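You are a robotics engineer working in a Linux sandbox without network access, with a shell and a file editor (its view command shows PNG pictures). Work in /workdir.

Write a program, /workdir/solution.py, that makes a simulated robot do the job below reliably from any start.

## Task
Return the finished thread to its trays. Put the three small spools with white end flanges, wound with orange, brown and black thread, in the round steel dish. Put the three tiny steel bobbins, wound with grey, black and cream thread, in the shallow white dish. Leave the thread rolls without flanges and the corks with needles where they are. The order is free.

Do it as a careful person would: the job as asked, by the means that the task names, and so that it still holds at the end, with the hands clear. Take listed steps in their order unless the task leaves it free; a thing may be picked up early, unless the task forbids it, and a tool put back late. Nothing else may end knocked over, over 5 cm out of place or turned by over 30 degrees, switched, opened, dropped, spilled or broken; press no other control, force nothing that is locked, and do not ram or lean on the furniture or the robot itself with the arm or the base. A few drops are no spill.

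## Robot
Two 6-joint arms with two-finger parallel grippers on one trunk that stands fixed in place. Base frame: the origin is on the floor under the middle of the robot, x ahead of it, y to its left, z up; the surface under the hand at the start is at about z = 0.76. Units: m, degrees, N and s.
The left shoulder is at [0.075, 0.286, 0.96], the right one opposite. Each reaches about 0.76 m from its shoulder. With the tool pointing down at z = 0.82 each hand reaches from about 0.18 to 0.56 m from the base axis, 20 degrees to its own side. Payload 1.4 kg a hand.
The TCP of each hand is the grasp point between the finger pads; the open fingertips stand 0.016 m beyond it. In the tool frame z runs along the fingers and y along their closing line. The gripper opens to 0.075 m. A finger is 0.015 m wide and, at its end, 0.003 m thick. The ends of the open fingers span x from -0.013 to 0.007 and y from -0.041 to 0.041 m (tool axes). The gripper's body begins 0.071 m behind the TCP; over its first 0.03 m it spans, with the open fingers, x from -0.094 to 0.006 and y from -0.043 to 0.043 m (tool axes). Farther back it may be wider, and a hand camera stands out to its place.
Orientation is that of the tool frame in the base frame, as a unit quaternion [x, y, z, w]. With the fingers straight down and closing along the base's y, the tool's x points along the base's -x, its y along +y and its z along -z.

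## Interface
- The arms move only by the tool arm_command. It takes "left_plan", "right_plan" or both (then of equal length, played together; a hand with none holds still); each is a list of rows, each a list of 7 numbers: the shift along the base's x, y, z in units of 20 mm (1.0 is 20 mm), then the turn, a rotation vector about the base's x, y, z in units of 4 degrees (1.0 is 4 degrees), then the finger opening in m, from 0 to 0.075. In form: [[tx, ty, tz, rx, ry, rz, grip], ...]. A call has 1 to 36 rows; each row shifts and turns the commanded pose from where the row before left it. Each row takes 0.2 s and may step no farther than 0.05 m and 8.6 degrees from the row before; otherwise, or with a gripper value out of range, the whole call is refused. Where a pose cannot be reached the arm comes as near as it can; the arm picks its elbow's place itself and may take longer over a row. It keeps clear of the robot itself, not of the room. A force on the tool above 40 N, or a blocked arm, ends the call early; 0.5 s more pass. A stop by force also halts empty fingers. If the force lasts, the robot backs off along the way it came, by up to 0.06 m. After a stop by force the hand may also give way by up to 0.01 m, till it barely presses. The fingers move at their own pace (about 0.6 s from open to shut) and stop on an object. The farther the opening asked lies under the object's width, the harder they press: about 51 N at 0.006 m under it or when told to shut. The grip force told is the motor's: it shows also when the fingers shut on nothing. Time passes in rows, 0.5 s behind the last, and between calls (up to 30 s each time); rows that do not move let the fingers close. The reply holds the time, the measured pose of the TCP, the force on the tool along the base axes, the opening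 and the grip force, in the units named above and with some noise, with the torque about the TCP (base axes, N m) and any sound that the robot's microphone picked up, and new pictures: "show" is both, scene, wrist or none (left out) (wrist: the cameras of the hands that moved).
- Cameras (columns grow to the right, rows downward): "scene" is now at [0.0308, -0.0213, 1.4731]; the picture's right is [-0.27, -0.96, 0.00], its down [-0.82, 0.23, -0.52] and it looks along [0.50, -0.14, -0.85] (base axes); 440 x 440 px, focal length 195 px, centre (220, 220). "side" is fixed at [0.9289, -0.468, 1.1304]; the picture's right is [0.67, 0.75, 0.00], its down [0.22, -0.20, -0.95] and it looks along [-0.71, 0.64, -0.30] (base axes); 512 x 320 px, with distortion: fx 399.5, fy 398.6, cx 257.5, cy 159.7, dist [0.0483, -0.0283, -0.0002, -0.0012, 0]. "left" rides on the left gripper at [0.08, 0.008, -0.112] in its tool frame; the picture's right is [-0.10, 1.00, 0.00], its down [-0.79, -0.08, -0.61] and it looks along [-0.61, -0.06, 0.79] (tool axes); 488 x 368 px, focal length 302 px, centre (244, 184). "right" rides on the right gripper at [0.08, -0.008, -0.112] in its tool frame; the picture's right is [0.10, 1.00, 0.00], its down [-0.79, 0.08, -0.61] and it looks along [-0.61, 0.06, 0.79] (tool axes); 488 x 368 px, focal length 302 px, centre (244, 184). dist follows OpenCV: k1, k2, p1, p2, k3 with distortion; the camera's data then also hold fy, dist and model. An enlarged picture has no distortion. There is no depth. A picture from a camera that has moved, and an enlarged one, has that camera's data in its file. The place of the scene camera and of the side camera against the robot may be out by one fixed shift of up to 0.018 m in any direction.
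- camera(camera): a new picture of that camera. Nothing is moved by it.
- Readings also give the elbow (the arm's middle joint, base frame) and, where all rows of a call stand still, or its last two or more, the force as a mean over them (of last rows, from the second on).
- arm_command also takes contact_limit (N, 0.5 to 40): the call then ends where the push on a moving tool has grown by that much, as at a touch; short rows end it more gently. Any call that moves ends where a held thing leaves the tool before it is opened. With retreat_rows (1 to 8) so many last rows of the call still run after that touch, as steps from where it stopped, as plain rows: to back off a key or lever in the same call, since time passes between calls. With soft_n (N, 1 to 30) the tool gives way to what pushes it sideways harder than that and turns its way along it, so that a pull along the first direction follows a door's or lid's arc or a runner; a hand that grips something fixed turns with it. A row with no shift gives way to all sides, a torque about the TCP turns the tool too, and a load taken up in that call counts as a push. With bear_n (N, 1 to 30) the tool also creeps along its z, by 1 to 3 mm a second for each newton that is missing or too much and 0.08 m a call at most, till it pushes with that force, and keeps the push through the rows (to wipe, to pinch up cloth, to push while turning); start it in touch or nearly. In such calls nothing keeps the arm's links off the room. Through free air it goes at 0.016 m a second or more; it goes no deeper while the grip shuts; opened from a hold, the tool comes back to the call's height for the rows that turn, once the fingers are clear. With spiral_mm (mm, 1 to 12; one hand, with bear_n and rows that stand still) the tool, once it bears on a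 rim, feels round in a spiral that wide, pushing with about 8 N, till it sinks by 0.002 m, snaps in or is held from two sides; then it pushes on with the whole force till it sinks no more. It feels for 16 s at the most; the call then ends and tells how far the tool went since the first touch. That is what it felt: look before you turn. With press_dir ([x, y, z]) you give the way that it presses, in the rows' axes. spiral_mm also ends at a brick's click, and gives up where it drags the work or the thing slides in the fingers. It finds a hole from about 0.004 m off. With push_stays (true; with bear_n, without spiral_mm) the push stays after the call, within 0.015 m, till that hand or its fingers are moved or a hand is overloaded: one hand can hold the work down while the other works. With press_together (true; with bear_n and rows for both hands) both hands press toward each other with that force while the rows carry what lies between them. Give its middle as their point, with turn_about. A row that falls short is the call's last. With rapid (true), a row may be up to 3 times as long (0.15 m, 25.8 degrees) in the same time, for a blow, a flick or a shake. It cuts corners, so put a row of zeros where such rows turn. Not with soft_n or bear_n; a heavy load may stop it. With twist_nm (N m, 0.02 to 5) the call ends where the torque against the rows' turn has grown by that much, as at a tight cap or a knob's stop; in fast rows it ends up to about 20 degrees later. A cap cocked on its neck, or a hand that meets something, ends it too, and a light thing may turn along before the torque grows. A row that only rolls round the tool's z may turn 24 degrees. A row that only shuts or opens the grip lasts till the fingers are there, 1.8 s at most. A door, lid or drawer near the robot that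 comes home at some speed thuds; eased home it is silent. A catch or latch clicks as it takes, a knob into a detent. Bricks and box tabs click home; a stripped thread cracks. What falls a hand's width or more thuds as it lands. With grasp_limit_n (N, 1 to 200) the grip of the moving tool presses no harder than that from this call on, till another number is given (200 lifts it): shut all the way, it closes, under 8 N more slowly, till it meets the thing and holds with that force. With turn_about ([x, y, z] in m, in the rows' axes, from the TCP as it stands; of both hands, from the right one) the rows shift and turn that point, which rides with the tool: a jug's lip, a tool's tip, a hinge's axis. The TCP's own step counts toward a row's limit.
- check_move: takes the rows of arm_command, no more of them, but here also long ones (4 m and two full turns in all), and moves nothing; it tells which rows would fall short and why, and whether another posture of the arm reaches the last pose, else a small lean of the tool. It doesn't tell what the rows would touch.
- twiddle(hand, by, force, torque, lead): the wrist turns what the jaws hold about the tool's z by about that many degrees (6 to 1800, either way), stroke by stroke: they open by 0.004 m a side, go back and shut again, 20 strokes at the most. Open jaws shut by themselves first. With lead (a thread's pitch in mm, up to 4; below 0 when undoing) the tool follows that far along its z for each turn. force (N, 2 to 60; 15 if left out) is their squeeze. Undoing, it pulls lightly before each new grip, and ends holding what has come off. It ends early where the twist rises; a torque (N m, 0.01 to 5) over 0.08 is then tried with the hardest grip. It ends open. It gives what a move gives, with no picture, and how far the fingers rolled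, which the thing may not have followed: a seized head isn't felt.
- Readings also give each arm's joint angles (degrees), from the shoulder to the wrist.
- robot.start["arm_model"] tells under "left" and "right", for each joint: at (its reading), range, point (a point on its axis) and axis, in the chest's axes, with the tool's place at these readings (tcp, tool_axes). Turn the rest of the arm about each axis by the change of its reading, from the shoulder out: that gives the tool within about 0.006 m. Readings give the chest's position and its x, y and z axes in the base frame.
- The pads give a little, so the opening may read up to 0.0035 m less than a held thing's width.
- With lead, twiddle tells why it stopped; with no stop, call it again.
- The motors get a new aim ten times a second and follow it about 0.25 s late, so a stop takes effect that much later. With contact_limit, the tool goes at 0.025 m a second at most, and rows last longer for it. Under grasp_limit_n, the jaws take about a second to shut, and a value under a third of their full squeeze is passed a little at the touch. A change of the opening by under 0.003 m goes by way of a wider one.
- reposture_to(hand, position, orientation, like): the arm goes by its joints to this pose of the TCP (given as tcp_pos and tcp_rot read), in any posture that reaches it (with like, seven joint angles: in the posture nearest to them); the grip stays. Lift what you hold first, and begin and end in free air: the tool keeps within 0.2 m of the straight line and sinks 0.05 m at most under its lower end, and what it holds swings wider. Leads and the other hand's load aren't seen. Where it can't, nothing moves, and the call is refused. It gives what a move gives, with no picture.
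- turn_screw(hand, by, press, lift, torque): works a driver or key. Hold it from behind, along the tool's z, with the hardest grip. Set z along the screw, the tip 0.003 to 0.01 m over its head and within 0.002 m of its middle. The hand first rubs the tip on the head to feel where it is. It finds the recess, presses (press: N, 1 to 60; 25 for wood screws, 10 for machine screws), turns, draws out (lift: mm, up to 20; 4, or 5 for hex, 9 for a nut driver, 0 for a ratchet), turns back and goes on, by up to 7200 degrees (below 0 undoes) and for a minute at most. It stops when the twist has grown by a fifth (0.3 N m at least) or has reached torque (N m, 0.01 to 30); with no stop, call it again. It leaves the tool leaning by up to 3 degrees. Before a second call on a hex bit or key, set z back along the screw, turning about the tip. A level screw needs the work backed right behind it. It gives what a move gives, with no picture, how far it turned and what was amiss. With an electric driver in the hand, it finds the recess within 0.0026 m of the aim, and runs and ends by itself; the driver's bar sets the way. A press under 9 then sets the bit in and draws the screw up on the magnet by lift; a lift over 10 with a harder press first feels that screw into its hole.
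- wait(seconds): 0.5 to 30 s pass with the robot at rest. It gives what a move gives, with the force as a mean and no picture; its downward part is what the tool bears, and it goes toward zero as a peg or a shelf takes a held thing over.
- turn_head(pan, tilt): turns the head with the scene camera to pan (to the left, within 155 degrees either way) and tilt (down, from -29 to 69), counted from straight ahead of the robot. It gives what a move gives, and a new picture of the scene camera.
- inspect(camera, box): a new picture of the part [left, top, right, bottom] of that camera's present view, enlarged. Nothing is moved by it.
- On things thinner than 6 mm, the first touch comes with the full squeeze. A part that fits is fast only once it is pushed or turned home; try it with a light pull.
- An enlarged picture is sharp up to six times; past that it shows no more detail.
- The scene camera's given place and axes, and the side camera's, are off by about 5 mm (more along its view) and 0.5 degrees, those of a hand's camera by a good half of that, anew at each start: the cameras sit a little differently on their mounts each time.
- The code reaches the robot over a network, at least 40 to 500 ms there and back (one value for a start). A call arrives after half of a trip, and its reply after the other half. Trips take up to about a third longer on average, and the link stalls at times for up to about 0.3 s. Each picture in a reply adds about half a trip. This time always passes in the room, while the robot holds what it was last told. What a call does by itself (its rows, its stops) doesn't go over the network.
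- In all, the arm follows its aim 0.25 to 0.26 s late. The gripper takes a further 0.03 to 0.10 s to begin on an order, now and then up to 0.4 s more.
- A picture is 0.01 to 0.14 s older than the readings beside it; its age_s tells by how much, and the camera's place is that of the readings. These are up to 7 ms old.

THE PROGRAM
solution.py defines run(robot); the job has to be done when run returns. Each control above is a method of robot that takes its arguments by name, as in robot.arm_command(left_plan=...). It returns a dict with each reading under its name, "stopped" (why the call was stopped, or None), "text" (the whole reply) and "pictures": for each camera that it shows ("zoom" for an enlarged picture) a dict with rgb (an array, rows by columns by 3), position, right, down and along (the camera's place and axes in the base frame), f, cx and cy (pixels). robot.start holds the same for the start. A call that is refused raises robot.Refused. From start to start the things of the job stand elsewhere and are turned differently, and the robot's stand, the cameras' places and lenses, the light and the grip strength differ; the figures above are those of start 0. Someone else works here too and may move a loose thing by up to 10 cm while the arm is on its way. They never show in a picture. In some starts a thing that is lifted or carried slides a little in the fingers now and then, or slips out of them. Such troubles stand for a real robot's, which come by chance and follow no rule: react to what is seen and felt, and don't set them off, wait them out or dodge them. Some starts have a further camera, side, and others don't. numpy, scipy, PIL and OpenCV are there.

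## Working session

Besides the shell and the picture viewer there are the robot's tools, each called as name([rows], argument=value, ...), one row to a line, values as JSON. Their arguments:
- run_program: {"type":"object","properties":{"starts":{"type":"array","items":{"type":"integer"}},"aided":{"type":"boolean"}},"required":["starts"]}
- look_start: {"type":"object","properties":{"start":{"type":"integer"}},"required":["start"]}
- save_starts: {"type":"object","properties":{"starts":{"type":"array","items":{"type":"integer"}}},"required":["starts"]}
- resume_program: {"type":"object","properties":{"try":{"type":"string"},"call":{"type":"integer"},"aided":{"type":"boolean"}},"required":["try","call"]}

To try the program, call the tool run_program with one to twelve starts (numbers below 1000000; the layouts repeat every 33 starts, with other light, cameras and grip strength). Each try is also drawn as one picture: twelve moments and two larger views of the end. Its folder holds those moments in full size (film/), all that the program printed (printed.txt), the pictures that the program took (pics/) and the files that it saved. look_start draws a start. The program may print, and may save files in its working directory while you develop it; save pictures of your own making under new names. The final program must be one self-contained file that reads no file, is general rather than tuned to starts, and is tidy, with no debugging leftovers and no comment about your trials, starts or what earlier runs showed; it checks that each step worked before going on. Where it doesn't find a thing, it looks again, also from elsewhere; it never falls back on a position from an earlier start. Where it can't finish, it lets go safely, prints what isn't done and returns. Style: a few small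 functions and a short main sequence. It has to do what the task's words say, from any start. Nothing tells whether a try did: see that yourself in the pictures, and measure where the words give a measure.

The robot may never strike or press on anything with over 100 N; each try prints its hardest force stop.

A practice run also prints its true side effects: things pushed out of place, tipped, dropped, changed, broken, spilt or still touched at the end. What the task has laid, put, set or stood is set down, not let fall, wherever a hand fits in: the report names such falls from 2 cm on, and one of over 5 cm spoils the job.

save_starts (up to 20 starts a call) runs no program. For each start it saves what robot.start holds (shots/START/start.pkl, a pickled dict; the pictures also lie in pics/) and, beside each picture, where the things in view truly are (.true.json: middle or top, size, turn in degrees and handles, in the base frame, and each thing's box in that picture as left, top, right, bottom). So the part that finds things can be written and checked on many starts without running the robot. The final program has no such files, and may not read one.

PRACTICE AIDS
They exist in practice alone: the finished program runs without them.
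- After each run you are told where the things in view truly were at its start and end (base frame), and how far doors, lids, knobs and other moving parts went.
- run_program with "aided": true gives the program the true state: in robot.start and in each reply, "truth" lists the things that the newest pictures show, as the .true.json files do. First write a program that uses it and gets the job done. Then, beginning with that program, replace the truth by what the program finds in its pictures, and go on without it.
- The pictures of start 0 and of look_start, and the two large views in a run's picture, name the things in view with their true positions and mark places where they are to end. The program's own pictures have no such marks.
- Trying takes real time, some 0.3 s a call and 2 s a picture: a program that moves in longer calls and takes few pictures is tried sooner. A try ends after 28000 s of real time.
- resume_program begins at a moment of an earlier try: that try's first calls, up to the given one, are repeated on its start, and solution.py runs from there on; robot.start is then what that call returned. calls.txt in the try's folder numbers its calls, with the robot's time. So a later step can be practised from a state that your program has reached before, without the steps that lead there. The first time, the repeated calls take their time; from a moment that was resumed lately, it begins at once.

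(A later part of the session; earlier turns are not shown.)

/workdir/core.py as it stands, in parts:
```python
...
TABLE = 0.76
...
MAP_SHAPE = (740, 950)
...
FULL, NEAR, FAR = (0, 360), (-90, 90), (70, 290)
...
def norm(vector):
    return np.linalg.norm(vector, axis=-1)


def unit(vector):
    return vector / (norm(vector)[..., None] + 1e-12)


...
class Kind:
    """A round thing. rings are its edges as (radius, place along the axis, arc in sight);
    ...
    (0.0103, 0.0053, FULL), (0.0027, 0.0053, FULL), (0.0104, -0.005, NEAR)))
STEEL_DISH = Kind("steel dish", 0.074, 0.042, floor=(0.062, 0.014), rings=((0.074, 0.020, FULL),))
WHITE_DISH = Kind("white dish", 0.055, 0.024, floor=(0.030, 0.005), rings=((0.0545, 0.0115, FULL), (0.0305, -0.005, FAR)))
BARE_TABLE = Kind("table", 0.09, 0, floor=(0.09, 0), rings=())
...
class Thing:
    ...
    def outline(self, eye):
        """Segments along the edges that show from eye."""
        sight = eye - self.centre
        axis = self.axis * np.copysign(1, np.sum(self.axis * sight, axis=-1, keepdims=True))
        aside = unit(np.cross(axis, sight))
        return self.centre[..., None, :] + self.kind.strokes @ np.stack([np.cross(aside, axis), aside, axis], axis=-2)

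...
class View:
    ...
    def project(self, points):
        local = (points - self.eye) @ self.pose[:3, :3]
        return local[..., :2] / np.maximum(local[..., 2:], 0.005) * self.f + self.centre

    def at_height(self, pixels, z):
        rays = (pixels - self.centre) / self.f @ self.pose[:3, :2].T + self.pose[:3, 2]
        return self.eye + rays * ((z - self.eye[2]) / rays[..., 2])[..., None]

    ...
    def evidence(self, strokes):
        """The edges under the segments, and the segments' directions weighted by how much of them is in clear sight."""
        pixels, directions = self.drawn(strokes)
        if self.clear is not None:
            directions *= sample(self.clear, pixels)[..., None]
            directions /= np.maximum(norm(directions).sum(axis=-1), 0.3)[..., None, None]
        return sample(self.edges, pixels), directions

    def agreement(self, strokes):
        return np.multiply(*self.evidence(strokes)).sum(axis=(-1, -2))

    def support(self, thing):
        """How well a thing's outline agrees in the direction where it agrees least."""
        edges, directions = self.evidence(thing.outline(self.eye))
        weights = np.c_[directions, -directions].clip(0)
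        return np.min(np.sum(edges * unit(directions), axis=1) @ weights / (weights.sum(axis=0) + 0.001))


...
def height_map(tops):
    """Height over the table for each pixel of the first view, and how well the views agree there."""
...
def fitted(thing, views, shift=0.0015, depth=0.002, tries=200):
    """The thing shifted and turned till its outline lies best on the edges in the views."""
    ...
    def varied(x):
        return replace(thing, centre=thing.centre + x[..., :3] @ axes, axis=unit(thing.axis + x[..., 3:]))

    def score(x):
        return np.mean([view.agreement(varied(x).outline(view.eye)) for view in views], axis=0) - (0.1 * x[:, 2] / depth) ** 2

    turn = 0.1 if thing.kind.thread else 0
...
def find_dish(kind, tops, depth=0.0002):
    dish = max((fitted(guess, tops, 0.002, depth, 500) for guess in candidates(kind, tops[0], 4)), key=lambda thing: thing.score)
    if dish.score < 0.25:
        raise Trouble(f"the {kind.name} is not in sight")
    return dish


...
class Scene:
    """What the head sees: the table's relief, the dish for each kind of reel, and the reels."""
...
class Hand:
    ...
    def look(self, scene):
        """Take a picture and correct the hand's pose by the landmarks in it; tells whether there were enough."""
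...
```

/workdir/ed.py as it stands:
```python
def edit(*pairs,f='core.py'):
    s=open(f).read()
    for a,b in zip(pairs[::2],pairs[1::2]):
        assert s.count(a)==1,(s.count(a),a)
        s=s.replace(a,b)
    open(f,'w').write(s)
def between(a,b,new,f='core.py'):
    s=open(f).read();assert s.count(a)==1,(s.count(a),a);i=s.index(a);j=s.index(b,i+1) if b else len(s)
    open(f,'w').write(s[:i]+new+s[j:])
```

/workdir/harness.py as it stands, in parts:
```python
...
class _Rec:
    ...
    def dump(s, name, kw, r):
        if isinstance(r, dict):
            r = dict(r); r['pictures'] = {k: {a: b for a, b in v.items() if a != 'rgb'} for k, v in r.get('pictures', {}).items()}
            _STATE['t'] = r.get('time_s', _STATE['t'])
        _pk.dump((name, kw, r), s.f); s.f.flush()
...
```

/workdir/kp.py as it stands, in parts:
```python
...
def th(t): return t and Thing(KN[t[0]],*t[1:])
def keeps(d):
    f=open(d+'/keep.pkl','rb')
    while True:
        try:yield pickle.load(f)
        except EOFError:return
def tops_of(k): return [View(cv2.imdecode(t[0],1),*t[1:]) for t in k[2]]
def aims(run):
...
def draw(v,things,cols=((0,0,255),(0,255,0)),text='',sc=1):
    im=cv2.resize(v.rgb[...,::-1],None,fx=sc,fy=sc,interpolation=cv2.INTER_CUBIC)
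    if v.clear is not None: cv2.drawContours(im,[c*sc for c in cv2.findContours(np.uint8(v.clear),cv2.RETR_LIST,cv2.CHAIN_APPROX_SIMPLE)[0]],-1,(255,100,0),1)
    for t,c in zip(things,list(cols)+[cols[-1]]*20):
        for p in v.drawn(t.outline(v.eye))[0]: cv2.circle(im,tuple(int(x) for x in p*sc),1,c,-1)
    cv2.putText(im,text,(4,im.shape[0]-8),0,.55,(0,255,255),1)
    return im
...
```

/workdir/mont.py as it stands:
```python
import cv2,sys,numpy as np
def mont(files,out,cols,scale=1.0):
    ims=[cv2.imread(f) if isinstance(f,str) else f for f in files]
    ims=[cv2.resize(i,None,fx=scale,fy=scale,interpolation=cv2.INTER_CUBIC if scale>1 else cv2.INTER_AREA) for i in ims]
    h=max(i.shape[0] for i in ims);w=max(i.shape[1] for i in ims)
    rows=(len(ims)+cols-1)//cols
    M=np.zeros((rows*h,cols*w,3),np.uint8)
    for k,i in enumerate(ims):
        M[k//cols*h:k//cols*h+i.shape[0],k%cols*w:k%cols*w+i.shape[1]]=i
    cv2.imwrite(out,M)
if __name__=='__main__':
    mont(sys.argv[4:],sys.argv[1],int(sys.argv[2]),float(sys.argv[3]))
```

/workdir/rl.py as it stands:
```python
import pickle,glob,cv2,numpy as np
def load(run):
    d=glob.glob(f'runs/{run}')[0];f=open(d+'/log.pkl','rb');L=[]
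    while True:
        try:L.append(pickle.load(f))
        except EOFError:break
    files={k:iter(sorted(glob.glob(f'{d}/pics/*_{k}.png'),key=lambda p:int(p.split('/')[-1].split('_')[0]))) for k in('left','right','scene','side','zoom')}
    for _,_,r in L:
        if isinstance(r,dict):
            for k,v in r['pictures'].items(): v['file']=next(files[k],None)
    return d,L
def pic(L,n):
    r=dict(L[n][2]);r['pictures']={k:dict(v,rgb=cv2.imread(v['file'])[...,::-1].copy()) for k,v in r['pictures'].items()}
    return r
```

```bash
cd /workdir && cut -c1-260 runs/010_start27/dev.txt | grep -v shift | tail -70
```

```text
[81 147s]   look [50, 48, 55] off [-5.  11.1 -4.1] skew [-4.  -0.3  3.4] at [492.1 137.3 131.3 -88.1  25.7  -2.9]
[81 147s]   fit steel dish [0.7 5.5 0.1] 0.89 0.78
[84 154s]   look [32, 27, 30] off [-5.7  5.6 -4.3] skew [-4.  -0.3  3.4] at [489.7 130.4  68.  -88.3  23.6  -0.6]
[84 154s]   fit steel dish [-0.4  1.8 -0.5] 0.79 0.70
[86 160s]   grip 41.9 -> 42.1 [488.6 130.6  41.5 -88.3  23.6  -0.5]
[106 175s] SCENE (40, 58) st[451.6 131.1  21. ]U 0.32 | wh[589.4 110.2  12. ]U 0.76 | sp[459.5  -2.5  17. ]174/0 10.35 | sp[524.7   2.7  17. ]176/0 5.57 | sp[492.5 128.4  31. ]92/0 5.06 | bo[ 489.7 -104.1   10.4]15/0 9.33 | bo[ 525.4 -106.1   10.4]3/0 8.55 | b
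[106 175s] GRASP left [456.3  -1.9  21.3  -5.9  -4.5 -14.3] open 52 cost 0.7
[109 199s]   look [179, 198, 230] off [-5.9 -1.7 -1.9] skew [-1.  -0.3  5. ] at [455.6  -5.8  91.1  -4.3  -1.3 -14.1]
[109 199s]   fit spool [ 0.4 -0.3 -0.4] 0.79 0.74
[111 203s]   look [115, 121, 137] off [-6.5 -1.1 -1. ] skew [-0.7 -0.2  5. ] at [456.2   1.2  62.8  -5.8  -4.1 -14.3]
[111 203s]   fit spool [ 0.1 -0.2 -0.5] 0.74 0.61
[114 209s]   look [99, 103, 132] off [-6.3 -1.  -1.3] skew [-0.8 -0.2  5. ] at [456.7   1.5  55.9  -5.8  -4.3 -14.5]
[114 209s]   fit spool [ 0.  -0.1 -0.4] 0.72 0.61
[116 215s]   grip 0.0 -> 33.0 [455.9  -0.9  21.8  -5.7  -4.3 -14.4]
[116 215s] RELEASE [444.4  98.5  38.5  23.7   3.4 -12.2] cost 2.0
[119 224s]   look [66, 82, 89] off [-2.7 -1.8 -2. ] skew [-0.8 -1.6  5. ] at [447.8  96.4  83.   23.5   2.6 -12.4]
[119 224s]   fit steel dish [ 0.9 -1.3  1.3] 0.66 0.42
[122 231s]   look [49, 58, 66] off [-2.  -0.8 -1.6] skew [-0.9 -1.6  5. ] at [445.2  99.3  64.2  23.9   3.2 -12.3]
[122 231s]   fit steel dish [ 1.6 -1.2  0.4] 0.55 0.49
[124 236s]   grip 42.0 -> 42.2 [445.2  99.   39.7  24.    3.2 -12.4]
[144 250s] SCENE (40, 58) st[451.4 130.9  21. ]U 0.30 | wh[589.4 110.1  12. ]U 0.77 | sp[446.7  98.6  31. ]23/0 7.76 | sp[524.9   2.7  17. ]176/0 7.62 | sp[492.9 128.5  31. ]93/0 4.12 | bo[ 525.5 -106.3   10.4]4/0 9.08 | bo[ 489.6 -104.1   10.4]15/0 8.81 | bo[
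[144 250s] GRASP left [520.9   3.3  20.9  -3.4  -5.  -26.6] open 51 cost 1.1
[147 273s]   look [140, 157, 165] off [-6.3 -1.5 -1.4] skew [-2.  -0.   4.7] at [516.6   3.5  86.9  -3.9  -5.6 -24.8]
[147 273s]   fit spool [ 0.4 -0.  -0.1] 0.75 0.70
[149 277s]   look [98, 93, 112] off [-6.4 -1.9 -1.5] skew [-2.1 -0.   4.5] at [522.2   4.9  61.9  -3.6  -5.4 -26.9]
[149 277s]   fit spool [ 0.3  0.  -0.2] 0.66 0.64
[152 284s]   look [101, 98, 105] off [-6.  -1.7 -1.4] skew [-2.1  0.   4.6] at [522.8   6.2  60.7  -3.5  -5.3 -26.7]
[152 284s]   fit spool [ 0.5  0.  -0.1] 0.65 0.59
[156 295s]   grip 0.0 -> 33.3 [522.2   2.1  22.9  -3.3  -5.5 -26.8]
[156 295s] RELEASE [429.  157.9  41.6  10.4   9.2 -20.1] cost 0.7
[159 304s]   look [74, 84, 91] off [-3.8 -1.3 -0.9] skew [-1.9 -1.6  4.6] at [432.8 156.3  96.9  10.3   8.5 -20.9]
[159 304s]   fit steel dish [ 1.2 -0.5  1.3] 0.62 0.67
[162 311s]   look [50, 48, 40] off [-5.3  0.7  4.1] skew [-3.7 -1.8  4.2] at [428.9 158.9  73.1  10.2   7.1 -20. ]
[162 311s]   fit steel dish [ 2.6  3.  -0.5] 0.39 0.18
[162 311s] TROUBLE the steel dish is not where it was
[182 324s] SCENE (40, 58) st[455.3 130.1  21. ]U 0.37 | wh[589.4 110.1  12. ]U 0.79 | sp[446.9  98.8  31. ]23/0 8.28 | sp[492.9 128.5  31. ]93/0 4.24 | bo[ 525.5 -106.2   10.4]4/0 9.85 | bo[ 489.7 -104.2   10.4]16/0 8.52 | bo[449.5 -62.3   5.5]U 7.42
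[182 324s] RELEASE [434.7 157.5  40.4  20.7   6.4 -23.2] cost 0.7
[184 339s]   look [99, 101, 111] off [-2.5 -0.6 -1.4] skew [-1.7 -2.5  4.7] at [437.8 155.6 126.7  23.1   8.8 -22.6]
[184 339s]   fit steel dish [-2.   0.2  1.3] 0.75 0.74
[187 347s]   look [64, 72, 78] off [-2.8 -1.1 -1.7] skew [-1.7 -2.2  4.5] at [434.3 156.1  68.   20.6   6.6 -23.4]
[187 347s]   fit steel dish [-3.3  0.5  0.7] 0.65 0.42
[189 352s]   grip 42.3 -> 42.4 [433.3 158.6  40.1  20.5   7.  -23. ]
[208 366s] SCENE (40, 58) st[455.2 130.2  21. ]U 0.36 | wh[589.4 110.2  12. ]U 0.78 | sp[446.8  98.7  31. ]23/0 8.20 | sp[429.1 158.3  31. ]22/0 7.46 | sp[490.1 128.2  31. ]93/0 3.67 | bo[ 525.4 -106.2   10.4]3/0 9.14 | bo[ 489.7 -104.1   10.4]15/0 8.89 | bo[4
[208 366s] GRASP right [448.4 -60.9  18.  -50.2  -0.    0.6] open 38 cost 3.1
[211 388s]   look [121, 118, 121] off [ 0.7 -6.4  1.8] skew [ 1.4  3.5 -3.3] at [448.1 -67.4  86.6 -53.5  -2.3   3.8]
[211 388s]   fit bobbin [ 1.2 -1.5 -0. ] 0.57 0.37
[213 392s]   look [81, 60, 78] off [-0.1 -6.2 -0.3] skew [ 1.2  2.8 -3. ] at [450.  -62.4  55.5 -50.    0.6   0.4]
[213 392s]   fit bobbin [-0.8 -0.1 -0. ] 0.57 0.51
[216 399s]   look [39, 29, 33] off [ 0.8 -6.2 -0.3] skew [ 1.2  2.8 -3. ] at [448.2 -60.4  31.3 -49.8   0.4   0.4]
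[216 399s]   fit bobbin [ 1.5 -0.3 -1.2] 0.61 0.48
[219 407s]   grip 0.0 -> 19.9 [449.2 -61.4  18.6 -49.8   0.7   0.3]
[219 407s] RELEASE [570.9  87.4  25.6  52.9   0.  -51.3] cost 1.8
[222 418s]   look [13, 12, 19] off [-0.7 -5.9  1. ] skew [ 1.2  2.8 -3. ] at [572.1  88.4  68.   53.    1.8 -53.5]
[222 418s]   fit white dish [14.   2.  -0.9] 0.14 -0.07
[222 418s] TROUBLE the white dish is not where it was
[242 435s] SCENE (40, 58) st[455. 131.  21.]U 0.36 | wh[589.4 110.2  12. ]U 0.79 | sp[446.9  98.8  31. ]24/0 9.54 | sp[428.9 158.3  31. ]22/0 7.59 | sp[490.1 128.3  31. ]93/0 3.74 | bo[ 489.7 -104.1   10.4]15/0 8.92 | bo[ 525.4 -106.1   10.4]3/0 8.66
[242 435s] RELEASE [569.9  88.4  25.4  45.9  -1.5 -49.9] cost 1.9
[244 453s]   look [10, 13, 17] off [-0.7 -5.9  1. ] skew [ 1.2  2.8 -3. ] at [569.2  86.9 142.   43.4  -1.8 -51.9]
[244 453s]   fit white dish [ 2.1 -1.  -0.2] 0.02 -0.00
[244 453s] TROUBLE the white dish is not where it was
[263 469s] SCENE (40, 58) st[455.2 130.2  21. ]U 0.39 | wh[589.4 110.2  12. ]U 0.79 | sp[447.   98.9  31. ]24/0 8.96 | sp[429.1 158.3  31. ]22/0 8.40 | sp[490.2 128.3  31. ]93/0 3.77 | bo[ 525.4 -106.1   10.4]3/0 9.20 | bo[ 489.8 -104.1   10.4]15/0 8.78
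[263 469s] RELEASE [568.3  90.   25.1  47.9   2.4 -51.1] cost 1.8
[265 488s]   look [7, 9, 13] off [-0.7 -5.9  1. ] skew [ 1.2  2.8 -3. ] at [568.9  87.4 138.   45.4   2.  -52.8]
[265 488s]   fit white dish [-15.1  18.8   0.8] 0.07 0.00
[265 488s] TROUBLE the white dish is not where it was
[285 505s] SCENE (40, 58) st[455.2 130.1  21. ]U 0.40 | wh[589.4 110.2  12. ]U 0.78 | sp[446.9  98.7  31. ]23/0 8.90 | sp[428.7 158.   31. ]22/0 7.87 | sp[490.1 128.2  31. ]93/0 3.80 | bo[ 489.7 -104.1   10.4]15/0 9.74 | bo[ 525.4 -106.2   10.4]4/0 8.25
[285 505s] RELEASE [576.1  84.8  25.2  53.5  -7.6 -50.5] cost 1.8
[287 522s]   look None off [-0.7 -5.9  1. ] skew [ 1.2  2.8 -3. ] at [576.8  84.8 145.3  51.1  -8.1 -52.9]
[287 522s]   fit white dish [-0.2 28.9  0.7] 0.12 -0.01
[287 522s] TROUBLE the white dish is not where it was
```

```bash
cd /workdir && cat > t22.py <<'E'
from kp import *
run=sys.argv[1];ns=list(map(int,sys.argv[2].split(',')))
ims=[]
for k in keeps('runs/'+run):
    if k[0]=='scene' and k[1] in ns:
        for top in tops_of(k)[:int(sys.argv[3]) if len(sys.argv)>3 else 2]:
            ims.append(draw(top,[th(t) for t in k[3]],cols=((0,0,255),),text=f'{run} {k[1]}'))
mont(ims,'v/a.png',2)
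E
python t22.py 010_start27 144
```

```text
(no output)
```

View /workdir/v/a.png

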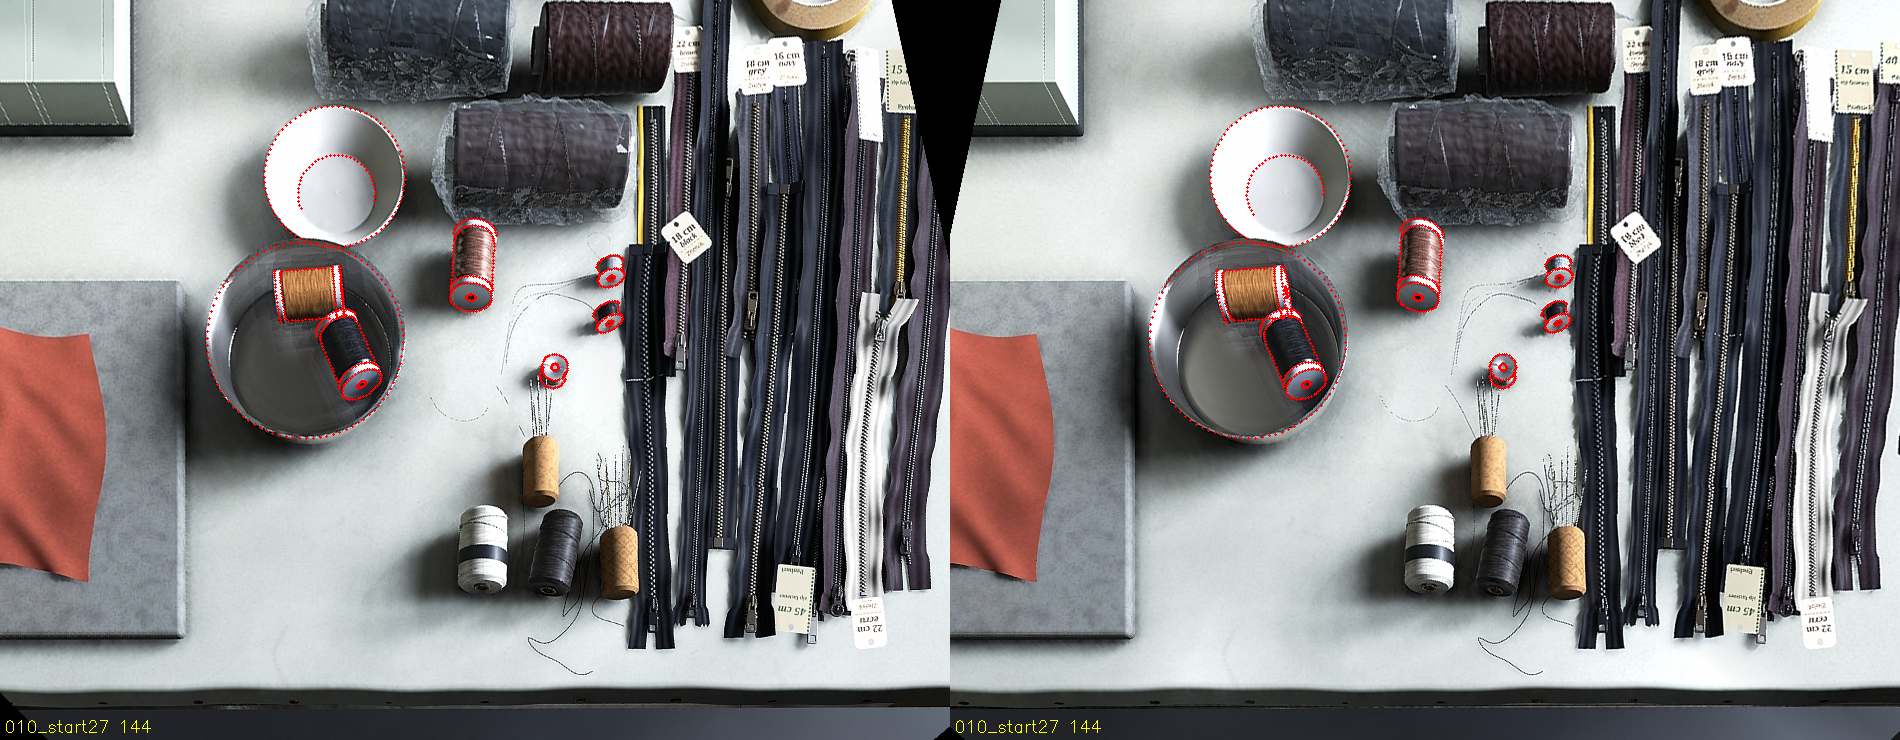

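```bash
cd /workdir && cat > t23.py <<'E'
from kp import *
ims=[]
for run,n in (('010_start27',22),('010_start27',144),('010_start0',62),('010_start8',22),('010_start20',22),('010_start0',303)):
  for k in keeps('runs/'+run):
    if k[0]=='scene' and abs(k[1]-n)<5:
        top=tops_of(k)[0];d=th(k[3][0]);c=top.project(d.centre).astype(int)
        crop=top.rgb[c[1]-125:c[1]+125,c[0]-125:c[0]+125,::-1]
        crop=np.uint8(255*(crop/255)**.6)
        ims.append(cv2.resize(crop,None,fx=2.5,fy=2.5,interpolation=cv2.INTER_CUBIC))
mont(ims,'v/a.png',3)
E
python t23.py; cat t13.py
```

```text
from core import *
import pickle,time,sys
from mont import mont
np.set_printoptions(precision=1,suppress=True,linewidth=170)
KIND={'thread spool':SPOOL,'bobbin':BOBBIN,'bobbin dish':STEEL_DISH,'button dish':WHITE_DISH}
def truth_things(T):
    o=[]
    for t in T:
        if t['name'] in KIND:
            y=np.radians(t['yaw']+90);k=KIND[t['name']]
            c=np.array(t['centre']);lying=t['tilt']>45
            c[2]=TABLE+(k.radius if lying else k.length/2)
            th=Thing(k,c,np.array([np.cos(y),np.sin(y),0]) if lying else UP);th.L=t['size'][2];o.append(th)
    return o
def tool(r,h): return frame(Rotation.from_quat(r[h+'_tcp_rot']).as_matrix(),r[h+'_tcp_pos'])
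def draw(v,things,sc=2):
    im=cv2.resize(v.rgb[...,::-1],None,fx=sc,fy=sc,interpolation=cv2.INTER_CUBIC)
    for t in things:
        for p in v.drawn(t.outline(v.eye))[0]: cv2.circle(im,tuple(int(x) for x in p*sc),1,(0,255,0),-1)
        if t.score:cv2.putText(im,'%.2f'%t.score,tuple(int(x) for x in v.project(t.centre)*sc+[25,0]),0,.5,(0,255,255),1)
    return im
if __name__=='__main__':
  OUT=[]
  for s in (8,14,15,19,20,23,27,30):
    tops,T=pickle.load(open(f'v/gt{s}.pkl','rb'));sc=Scene([View(*t) for t in tops]);TH=truth_things(T)
    L=pickle.load(open(f'runs/005_start{s}/log.pkl','rb'))
    for i,(h,c,tilt,r,pic) in enumerate([r for t,r in L if t=='hover']):
        v=View.of(pic['pictures'][h]);Tl=tool(r,h);clear=np.ones(v.rgb.shape[:2],np.float32)
        for part in gripper_parts(r[h+'_gripper_width'])[:3]:
            cv2.fillConvexPoly(clear,cv2.convexHull(np.int32(v.project(part@Tl[:3,:3].T+Tl[:3,3]))),0)
        clear=cv2.erode(clear,np.ones((15,15)))
        sc.info=[];t0=time.time()
        try: w=sc.located(v,clear,[('flat',2,10,35,8),('points',1,11,12,3),('points',1,9,4,2)])
        except Trouble: print(s,i,'FAIL',sc.info);continue
        t1=time.time()-t0
        E=w.pose@np.linalg.inv(v.pose);th=min(TH,key=lambda t:norm(t.centre-c));f=fitted(th,[w],.001,.004,400)
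        OUT.append((s,i,(w.rgb,w.pose,w.f,w.centre),clear,T))
        if s in(8,27) or sc.info[-1][0]<40 or norm(f.centre-th.centre)>.004:
          print(s,i,h[0],tilt,th.kind.name[:5],np.array(sc.info).ravel(),Rotation.from_matrix(E[:3,:3]).as_rotvec(degrees=True),((E@Tl-Tl)[:3,3])*1e3,'fit',(f.centre-th.centre)*1e3,round(f.score,2),round(t1,1))
  pickle.dump(OUT,open('v/wrist.pkl','wb'))
```

View /workdir/v/a.png

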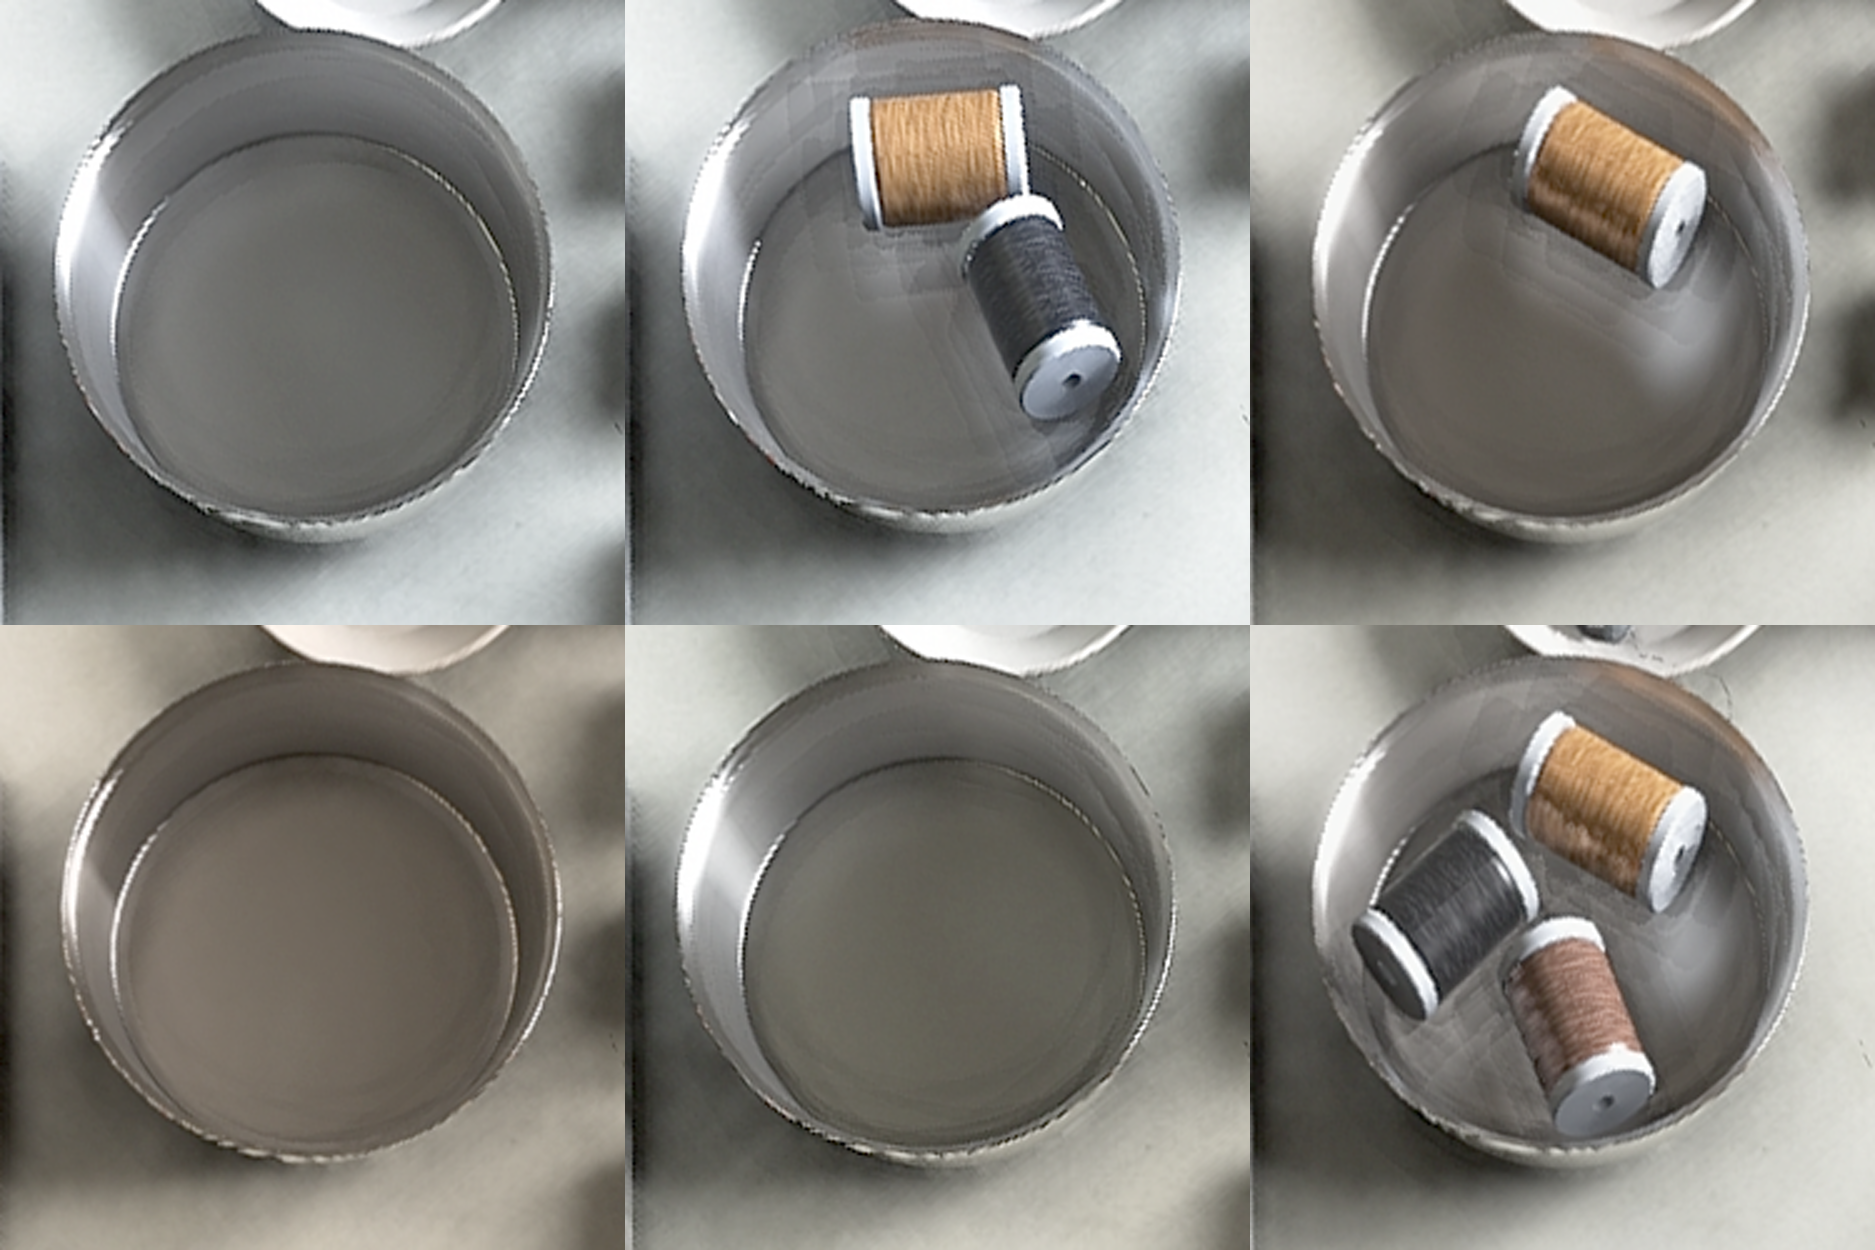

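```bash
cd /workdir && cat > t24.py <<'E'
from kp import *
S=[]
for s in (8,14,15,19,20,23,27,30):
    tops,T=pickle.load(open(f'v/gt{s}.pkl','rb'));tops=[View(*t) for t in tops]
    S.append((s,tops,find_dish(STEEL_DISH,tops),[t['size'] for t in T if 'dish' in t['name']]))
for run in ('010_start27','010_start0','010_start8','010_start20'):
  ks=[k for k in keeps('runs/'+run) if k[0]=='scene']
  for k in (ks[0],ks[-1]): S.append((run,tops_of(k),th(k[3][0]),''))
np.set_printoptions(precision=2)
for s,tops,d,sz in S:
    o=[];best=None
    for r in np.arange(.072,.0771,.0005):
        k=Kind('s',.074,.042,rings=((r,.020,FULL),));f=fitted(replace(d,kind=k),tops,.002,.0002,300);o.append(f.score)
        if best is None or f.score>best.score:best=f
    g=max((np.mean([t.agreement(replace(best,kind=Kind('s',.074,.042,rings=((r,z,FAR),))).outline(t.eye)) for t in tops]),round(r,4),round(z,4)) for r in np.arange(.058,.068,.0005) for z in np.arange(-.018,0,.001))
    print(s,np.array(o),np.array(g)*[1,1e3,1e3],sz)
E
python t24.py
```

```text
8 [0.37 0.39 0.4  0.41 0.42 0.59 0.76 0.67 0.33 0.28 0.25] [ 0.56 64.   -8.  ] [[0.15, 0.146, 0.042], [0.11, 0.11, 0.024]]
14 [0.34 0.32 0.34 0.43 0.5  0.63 0.76 0.57 0.33 0.26 0.24] [ 0.55 64.   -8.  ] [[0.15, 0.146, 0.042], [0.11, 0.11, 0.024]]
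15 [0.33 0.36 0.41 0.53 0.51 0.61 0.79 0.59 0.35 0.27 0.26] [ 0.57 63.5  -8.  ] [[0.15, 0.146, 0.042], [0.11, 0.11, 0.024]]
19 [0.32 0.36 0.38 0.42 0.4  0.51 0.74 0.67 0.38 0.28 0.25] [ 0.59 64.   -8.  ] [[0.15, 0.146, 0.042], [0.11, 0.11, 0.024]]
20 [0.29 0.35 0.38 0.41 0.45 0.4  0.59 0.65 0.37 0.28 0.27] [  0.66  64.   -11.  ] [[0.15, 0.146, 0.042], [0.11, 0.11, 0.024]]
23 [0.3  0.36 0.37 0.46 0.39 0.51 0.75 0.65 0.41 0.25 0.24] [ 0.66 64.   -8.  ] [[0.15, 0.146, 0.042], [0.11, 0.11, 0.024]]
27 [0.32 0.4  0.38 0.45 0.44 0.59 0.78 0.68 0.38 0.29 0.27] [  0.59  64.   -11.  ] [[0.15, 0.146, 0.042], [0.11, 0.11, 0.024]]
30 [0.33 0.4  0.43 0.52 0.47 0.53 0.67 0.66 0.39 0.27 0.23] [ 0.62 64.   -8.  ] [[0.15, 0.146, 0.042], [0.11, 0.11, 0.024]]
010_start27 [0.31 0.38 0.4  0.39 0.42 0.49 0.7  0.74 0.41 0.31 0.29] [  0.73  64.   -10.  ] 
010_start27 [0.32 0.43 0.47 0.38 0.4  0.39 0.63 0.68 0.38 0.3  0.29] [  0.39  64.5  -12.  ] 
010_start0 [0.32 0.34 0.44 0.5  0.5  0.62 0.72 0.63 0.36 0.28 0.28] [ 0.56 63.5  -7.  ] 
010_start0 [0.35 0.41 0.4  0.36 0.38 0.5  0.65 0.58 0.36 0.26 0.25] [ 0.32 64.5  -8.  ] 
010_start8 [0.33 0.34 0.36 0.4  0.37 0.53 0.73 0.64 0.46 0.25 0.24] [ 0.56 64.   -8.  ] 
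010_start8 [0.32 0.4  0.44 0.42 0.44 0.49 0.66 0.63 0.45 0.24 0.21] [ 0.31 64.5  -9.  ] 
010_start20 [0.31 0.34 0.39 0.36 0.4  0.38 0.57 0.64 0.41 0.31 0.29] [  0.63  64.5  -11.  ] 
010_start20 [0.26 0.34 0.44 0.36 0.36 0.41 0.64 0.66 0.42 0.31 0.25] [ 0.43 64.5  -9.  ] 
```

```bash
cd /workdir && python - <<'E'
from ed import *
edit('''STEEL_DISH = Kind("steel dish", 0.074, 0.042, floor=(0.062, 0.014), rings=((0.074, 0.020, FULL),))''','''STEEL_DISH = Kind("steel dish", 0.075, 0.042, floor=(0.062, 0.014), rings=((0.0752, 0.020, FULL),))''',
'floor=(0.030, 0.005), rings','floor=(0.030, 0.0085), rings')
E
cat > t25.py <<'E'
"""Cache the located view of every aim."""
from kp import *
cv2.setNumThreads(1)
def light_scene(k):
    sc=Scene.__new__(Scene);sc.tops=tops=tops_of(k);hh,sc.trust=height_map(tops);sc.heights=hh.clip(0)*(sc.trust>.45)
    px=np.dstack(np.indices(MAP_SHAPE)[::-1])+.5;sc.points=tops[0].at_height(px,TABLE+sc.heights);sc.flat=tops[0].at_height(px,TABLE+.015)
    return sc
if __name__=='__main__':
  for run in sys.argv[1:]:
    last=None;out=[]
    for n,k,h,t in aims(run):
        if k is not last: sc,last=light_scene(k),k
        v,sure=h.look(sc)
        out.append((n,(cv2.imencode('.png',v.rgb)[1],v.pose,v.f,v.centre,np.uint8(v.clear)),sure,sc.counts,h.pose,(t.kind.name,t.centre,t.axis,t.score),k[3]))
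    pickle.dump(out,open(f'runs/{run}/aims.pkl','wb'))
E
ls runs/*/keep.pkl; export OMP_NUM_THREADS=1; (python t25.py 010_start0 010_start8 & python t25.py 010_start20 010_start27; wait)
```

```text
runs/010_start0/keep.pkl
runs/010_start20/keep.pkl
runs/010_start27/keep.pkl
runs/010_start8/keep.pkl
```

```bash
cd /workdir && python - <<'E'
from ed import *
edit('''            directions /= np.maximum(norm(directions).sum(axis=-1), 0.3)[..., None, None]''','''            directions /= np.sqrt(norm(directions).sum(axis=-1) + 0.001)[..., None, None]''',
'''        return np.mean([view.agreement(varied(x).outline(view.eye)) for view in views], axis=0) - (0.1 * x[:, 2] / depth) ** 2
''','''        agreement = np.mean([view.agreement(varied(x).outline(view.eye)) for view in views], axis=0)
        return agreement - norm(0.1 * x[:, :3] / [shift, shift, depth]) ** 2
''')
E
cat > t26.py <<'E'
from kp import *
cv2.setNumThreads(1)
rng=np.random.default_rng(0)
np.set_printoptions(precision=1)
def cached(run):
    for n,v,sure,counts,pose,t,things in pickle.load(open(f'runs/{run}/aims.pkl','rb')):
        yield n,View(cv2.imdecode(v[0],1),*v[1:4],np.float32(v[4])),sure,counts,pose,th(t),[th(x) for x in things]
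if __name__=='__main__':
  R={}
  for run in sys.argv[1:]:
    for n,v,sure,counts,pose,t,things in cached(run):
        a=((0.003, 0.0005) if sure else (0.006, 0.004))
        f=fitted(t,[v],*a,tries=2000);R.setdefault((t.kind.name,sure),[]).append((f.score,v.support(f),norm(f.centre-t.centre)*1e3,run[9:]+':'+str(n)))
        for _ in range(30):
            d=np.r_[unit(rng.normal(size=2))*rng.uniform(.02,.05),0]
            if t.kind.thread and any(norm(o.centre-t.centre-d)<.03 for o in things if o.kind==t.kind):continue
            f=fitted(replace(t,centre=t.centre+d),[v],*a,tries=2000);R.setdefault((t.kind.name+' FALSE',sure),[]).append((f.score,v.support(f),0,''));break
  for k in sorted(R):
    r=R[k];print(k,len(r))
    if 'FALSE' in k[0]: print('   ',' '.join('%.2f/%.2f'%x[:2] for x in sorted(r,key=lambda x:-x[0])[:14]))
    else:
        print('   ',' '.join('%.2f/%.2f(%.0f %s)'%x for x in sorted(r,key=lambda x:x[0]+x[1])[:8]))
        print('    far',' '.join('%.2f/%.2f(%.0f %s)'%x for x in sorted(r,key=lambda x:-x[2])[:5]))
E
python t26.py 010_start0 010_start8 010_start20 010_start27
```

```text
('bobbin', False) 2
    0.61/0.48(2 27:216) 0.71/0.62(2 8:181)
    far 0.71/0.62(2 8:181) 0.61/0.48(2 27:216)
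('bobbin', True) 30
    0.57/0.37(2 27:211) 0.72/0.30(1 20:264) 0.56/0.51(1 27:213) 0.95/0.18(1 8:209) 0.69/0.49(1 8:179) 0.64/0.58(1 8:142) 0.65/0.59(1 8:144) 0.91/0.37(3 0:228)
    far 0.91/0.37(3 0:228) 0.82/0.51(3 8:245) 0.77/0.54(3 8:250) 0.82/0.50(2 8:247) 0.74/0.55(2 0:189)
('bobbin FALSE', False) 2
    0.64/0.60 0.13/0.07
('bobbin FALSE', True) 30
    0.53/-0.09 0.51/0.32 0.48/0.39 0.41/0.05 0.38/0.21 0.34/0.32 0.26/0.34 0.26/0.27 0.26/0.20 0.25/0.15 0.23/0.06 0.22/0.14 0.22/0.18 0.19/0.21
('spool', True) 36
    0.47/0.39(0 8:25) 0.50/0.39(1 20:25) 0.50/0.48(2 8:27) 0.52/0.47(2 27:27) 0.52/0.47(1 20:27) 0.51/0.50(2 20:29) 0.58/0.55(2 8:30) 0.59/0.56(1 0:30)
    far 0.58/0.55(2 8:30) 0.50/0.48(2 8:27) 0.62/0.57(2 27:30) 0.52/0.47(2 27:27) 0.51/0.50(2 20:29)
('spool FALSE', True) 36
    0.32/0.26 0.31/0.23 0.27/0.08 0.25/0.18 0.25/0.12 0.23/0.22 0.23/0.22 0.21/0.09 0.19/0.18 0.18/0.00 0.18/0.21 0.18/0.12 0.17/0.12 0.16/0.13
('steel dish', False) 12
    0.41/0.17(3 8:36) 0.46/0.61(7 8:77) 0.49/0.58(2 20:159) 0.59/0.48(5 8:111) 0.43/0.71(3 27:84) 0.41/0.76(3 8:39) 0.54/0.63(6 8:74) 0.69/0.62(2 8:115)
    far 0.46/0.61(7 8:77) 0.50/0.89(6 20:35) 0.54/0.63(6 8:74) 0.76/0.75(5 0:78) 0.59/0.48(5 8:111)
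('steel dish', True) 21
    0.37/0.10(6 27:81) 0.40/0.08(3 27:37) 0.33/0.17(4 27:162) 0.52/0.04(1 27:59) 0.43/0.27(2 0:116) 0.44/0.34(1 0:164) 0.54/0.43(2 27:187) 0.48/0.53(2 20:156)
    far 0.37/0.10(6 27:81) 0.33/0.17(4 27:162) 0.40/0.08(3 27:37) 0.41/0.66(3 0:40) 0.50/0.99(3 20:97)
('steel dish FALSE', False) 12
    0.15/0.15 0.15/-0.20 0.14/0.11 0.12/0.13 0.12/0.15 0.11/0.06 0.10/0.23 0.10/0.15 0.10/0.09 0.10/0.02 0.09/0.06 0.07/0.04
('steel dish FALSE', True) 21
    0.15/-0.11 0.14/-0.01 0.12/-0.02 0.12/0.10 0.12/0.16 0.11/0.07 0.11/0.19 0.11/0.10 0.10/-0.05 0.09/0.10 0.09/0.06 0.09/0.08 0.08/0.00 0.08/0.05
('white dish', False) 19
    0.00/0.00(1 27:287) 0.01/-0.00(2 27:244) 0.02/-0.00(1 27:265) 0.11/0.04(4 27:222) 0.28/0.17(3 20:277) 0.21/0.24(10 20:274) 0.55/0.29(4 0:203) 0.47/0.41(11 20:236)
    far 0.47/0.41(11 20:236) 0.21/0.24(10 20:274) 0.53/0.41(10 0:238) 0.43/0.50(7 20:302) 0.56/0.42(7 0:199)
('white dish', True) 5
    0.47/0.47(2 8:257) 0.53/0.50(2 20:198) 0.65/0.69(1 20:194) 0.74/0.80(1 0:278) 0.72/0.85(1 0:281)
    far 0.47/0.47(2 8:257) 0.53/0.50(2 20:198) 0.72/0.85(1 0:281) 0.74/0.80(1 0:278) 0.65/0.69(1 20:194)
('white dish FALSE', False) 19
    0.30/0.14 0.18/0.05 0.16/0.01 0.15/0.07 0.14/0.02 0.13/-0.13 0.12/0.03 0.11/0.06 0.10/-0.04 0.09/0.13 0.09/0.05 0.09/0.05 0.08/0.03 0.08/0.10
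('white dish FALSE', True) 5
    0.08/0.05 0.08/0.07 0.07/0.01 0.05/0.09 0.03/0.02
```

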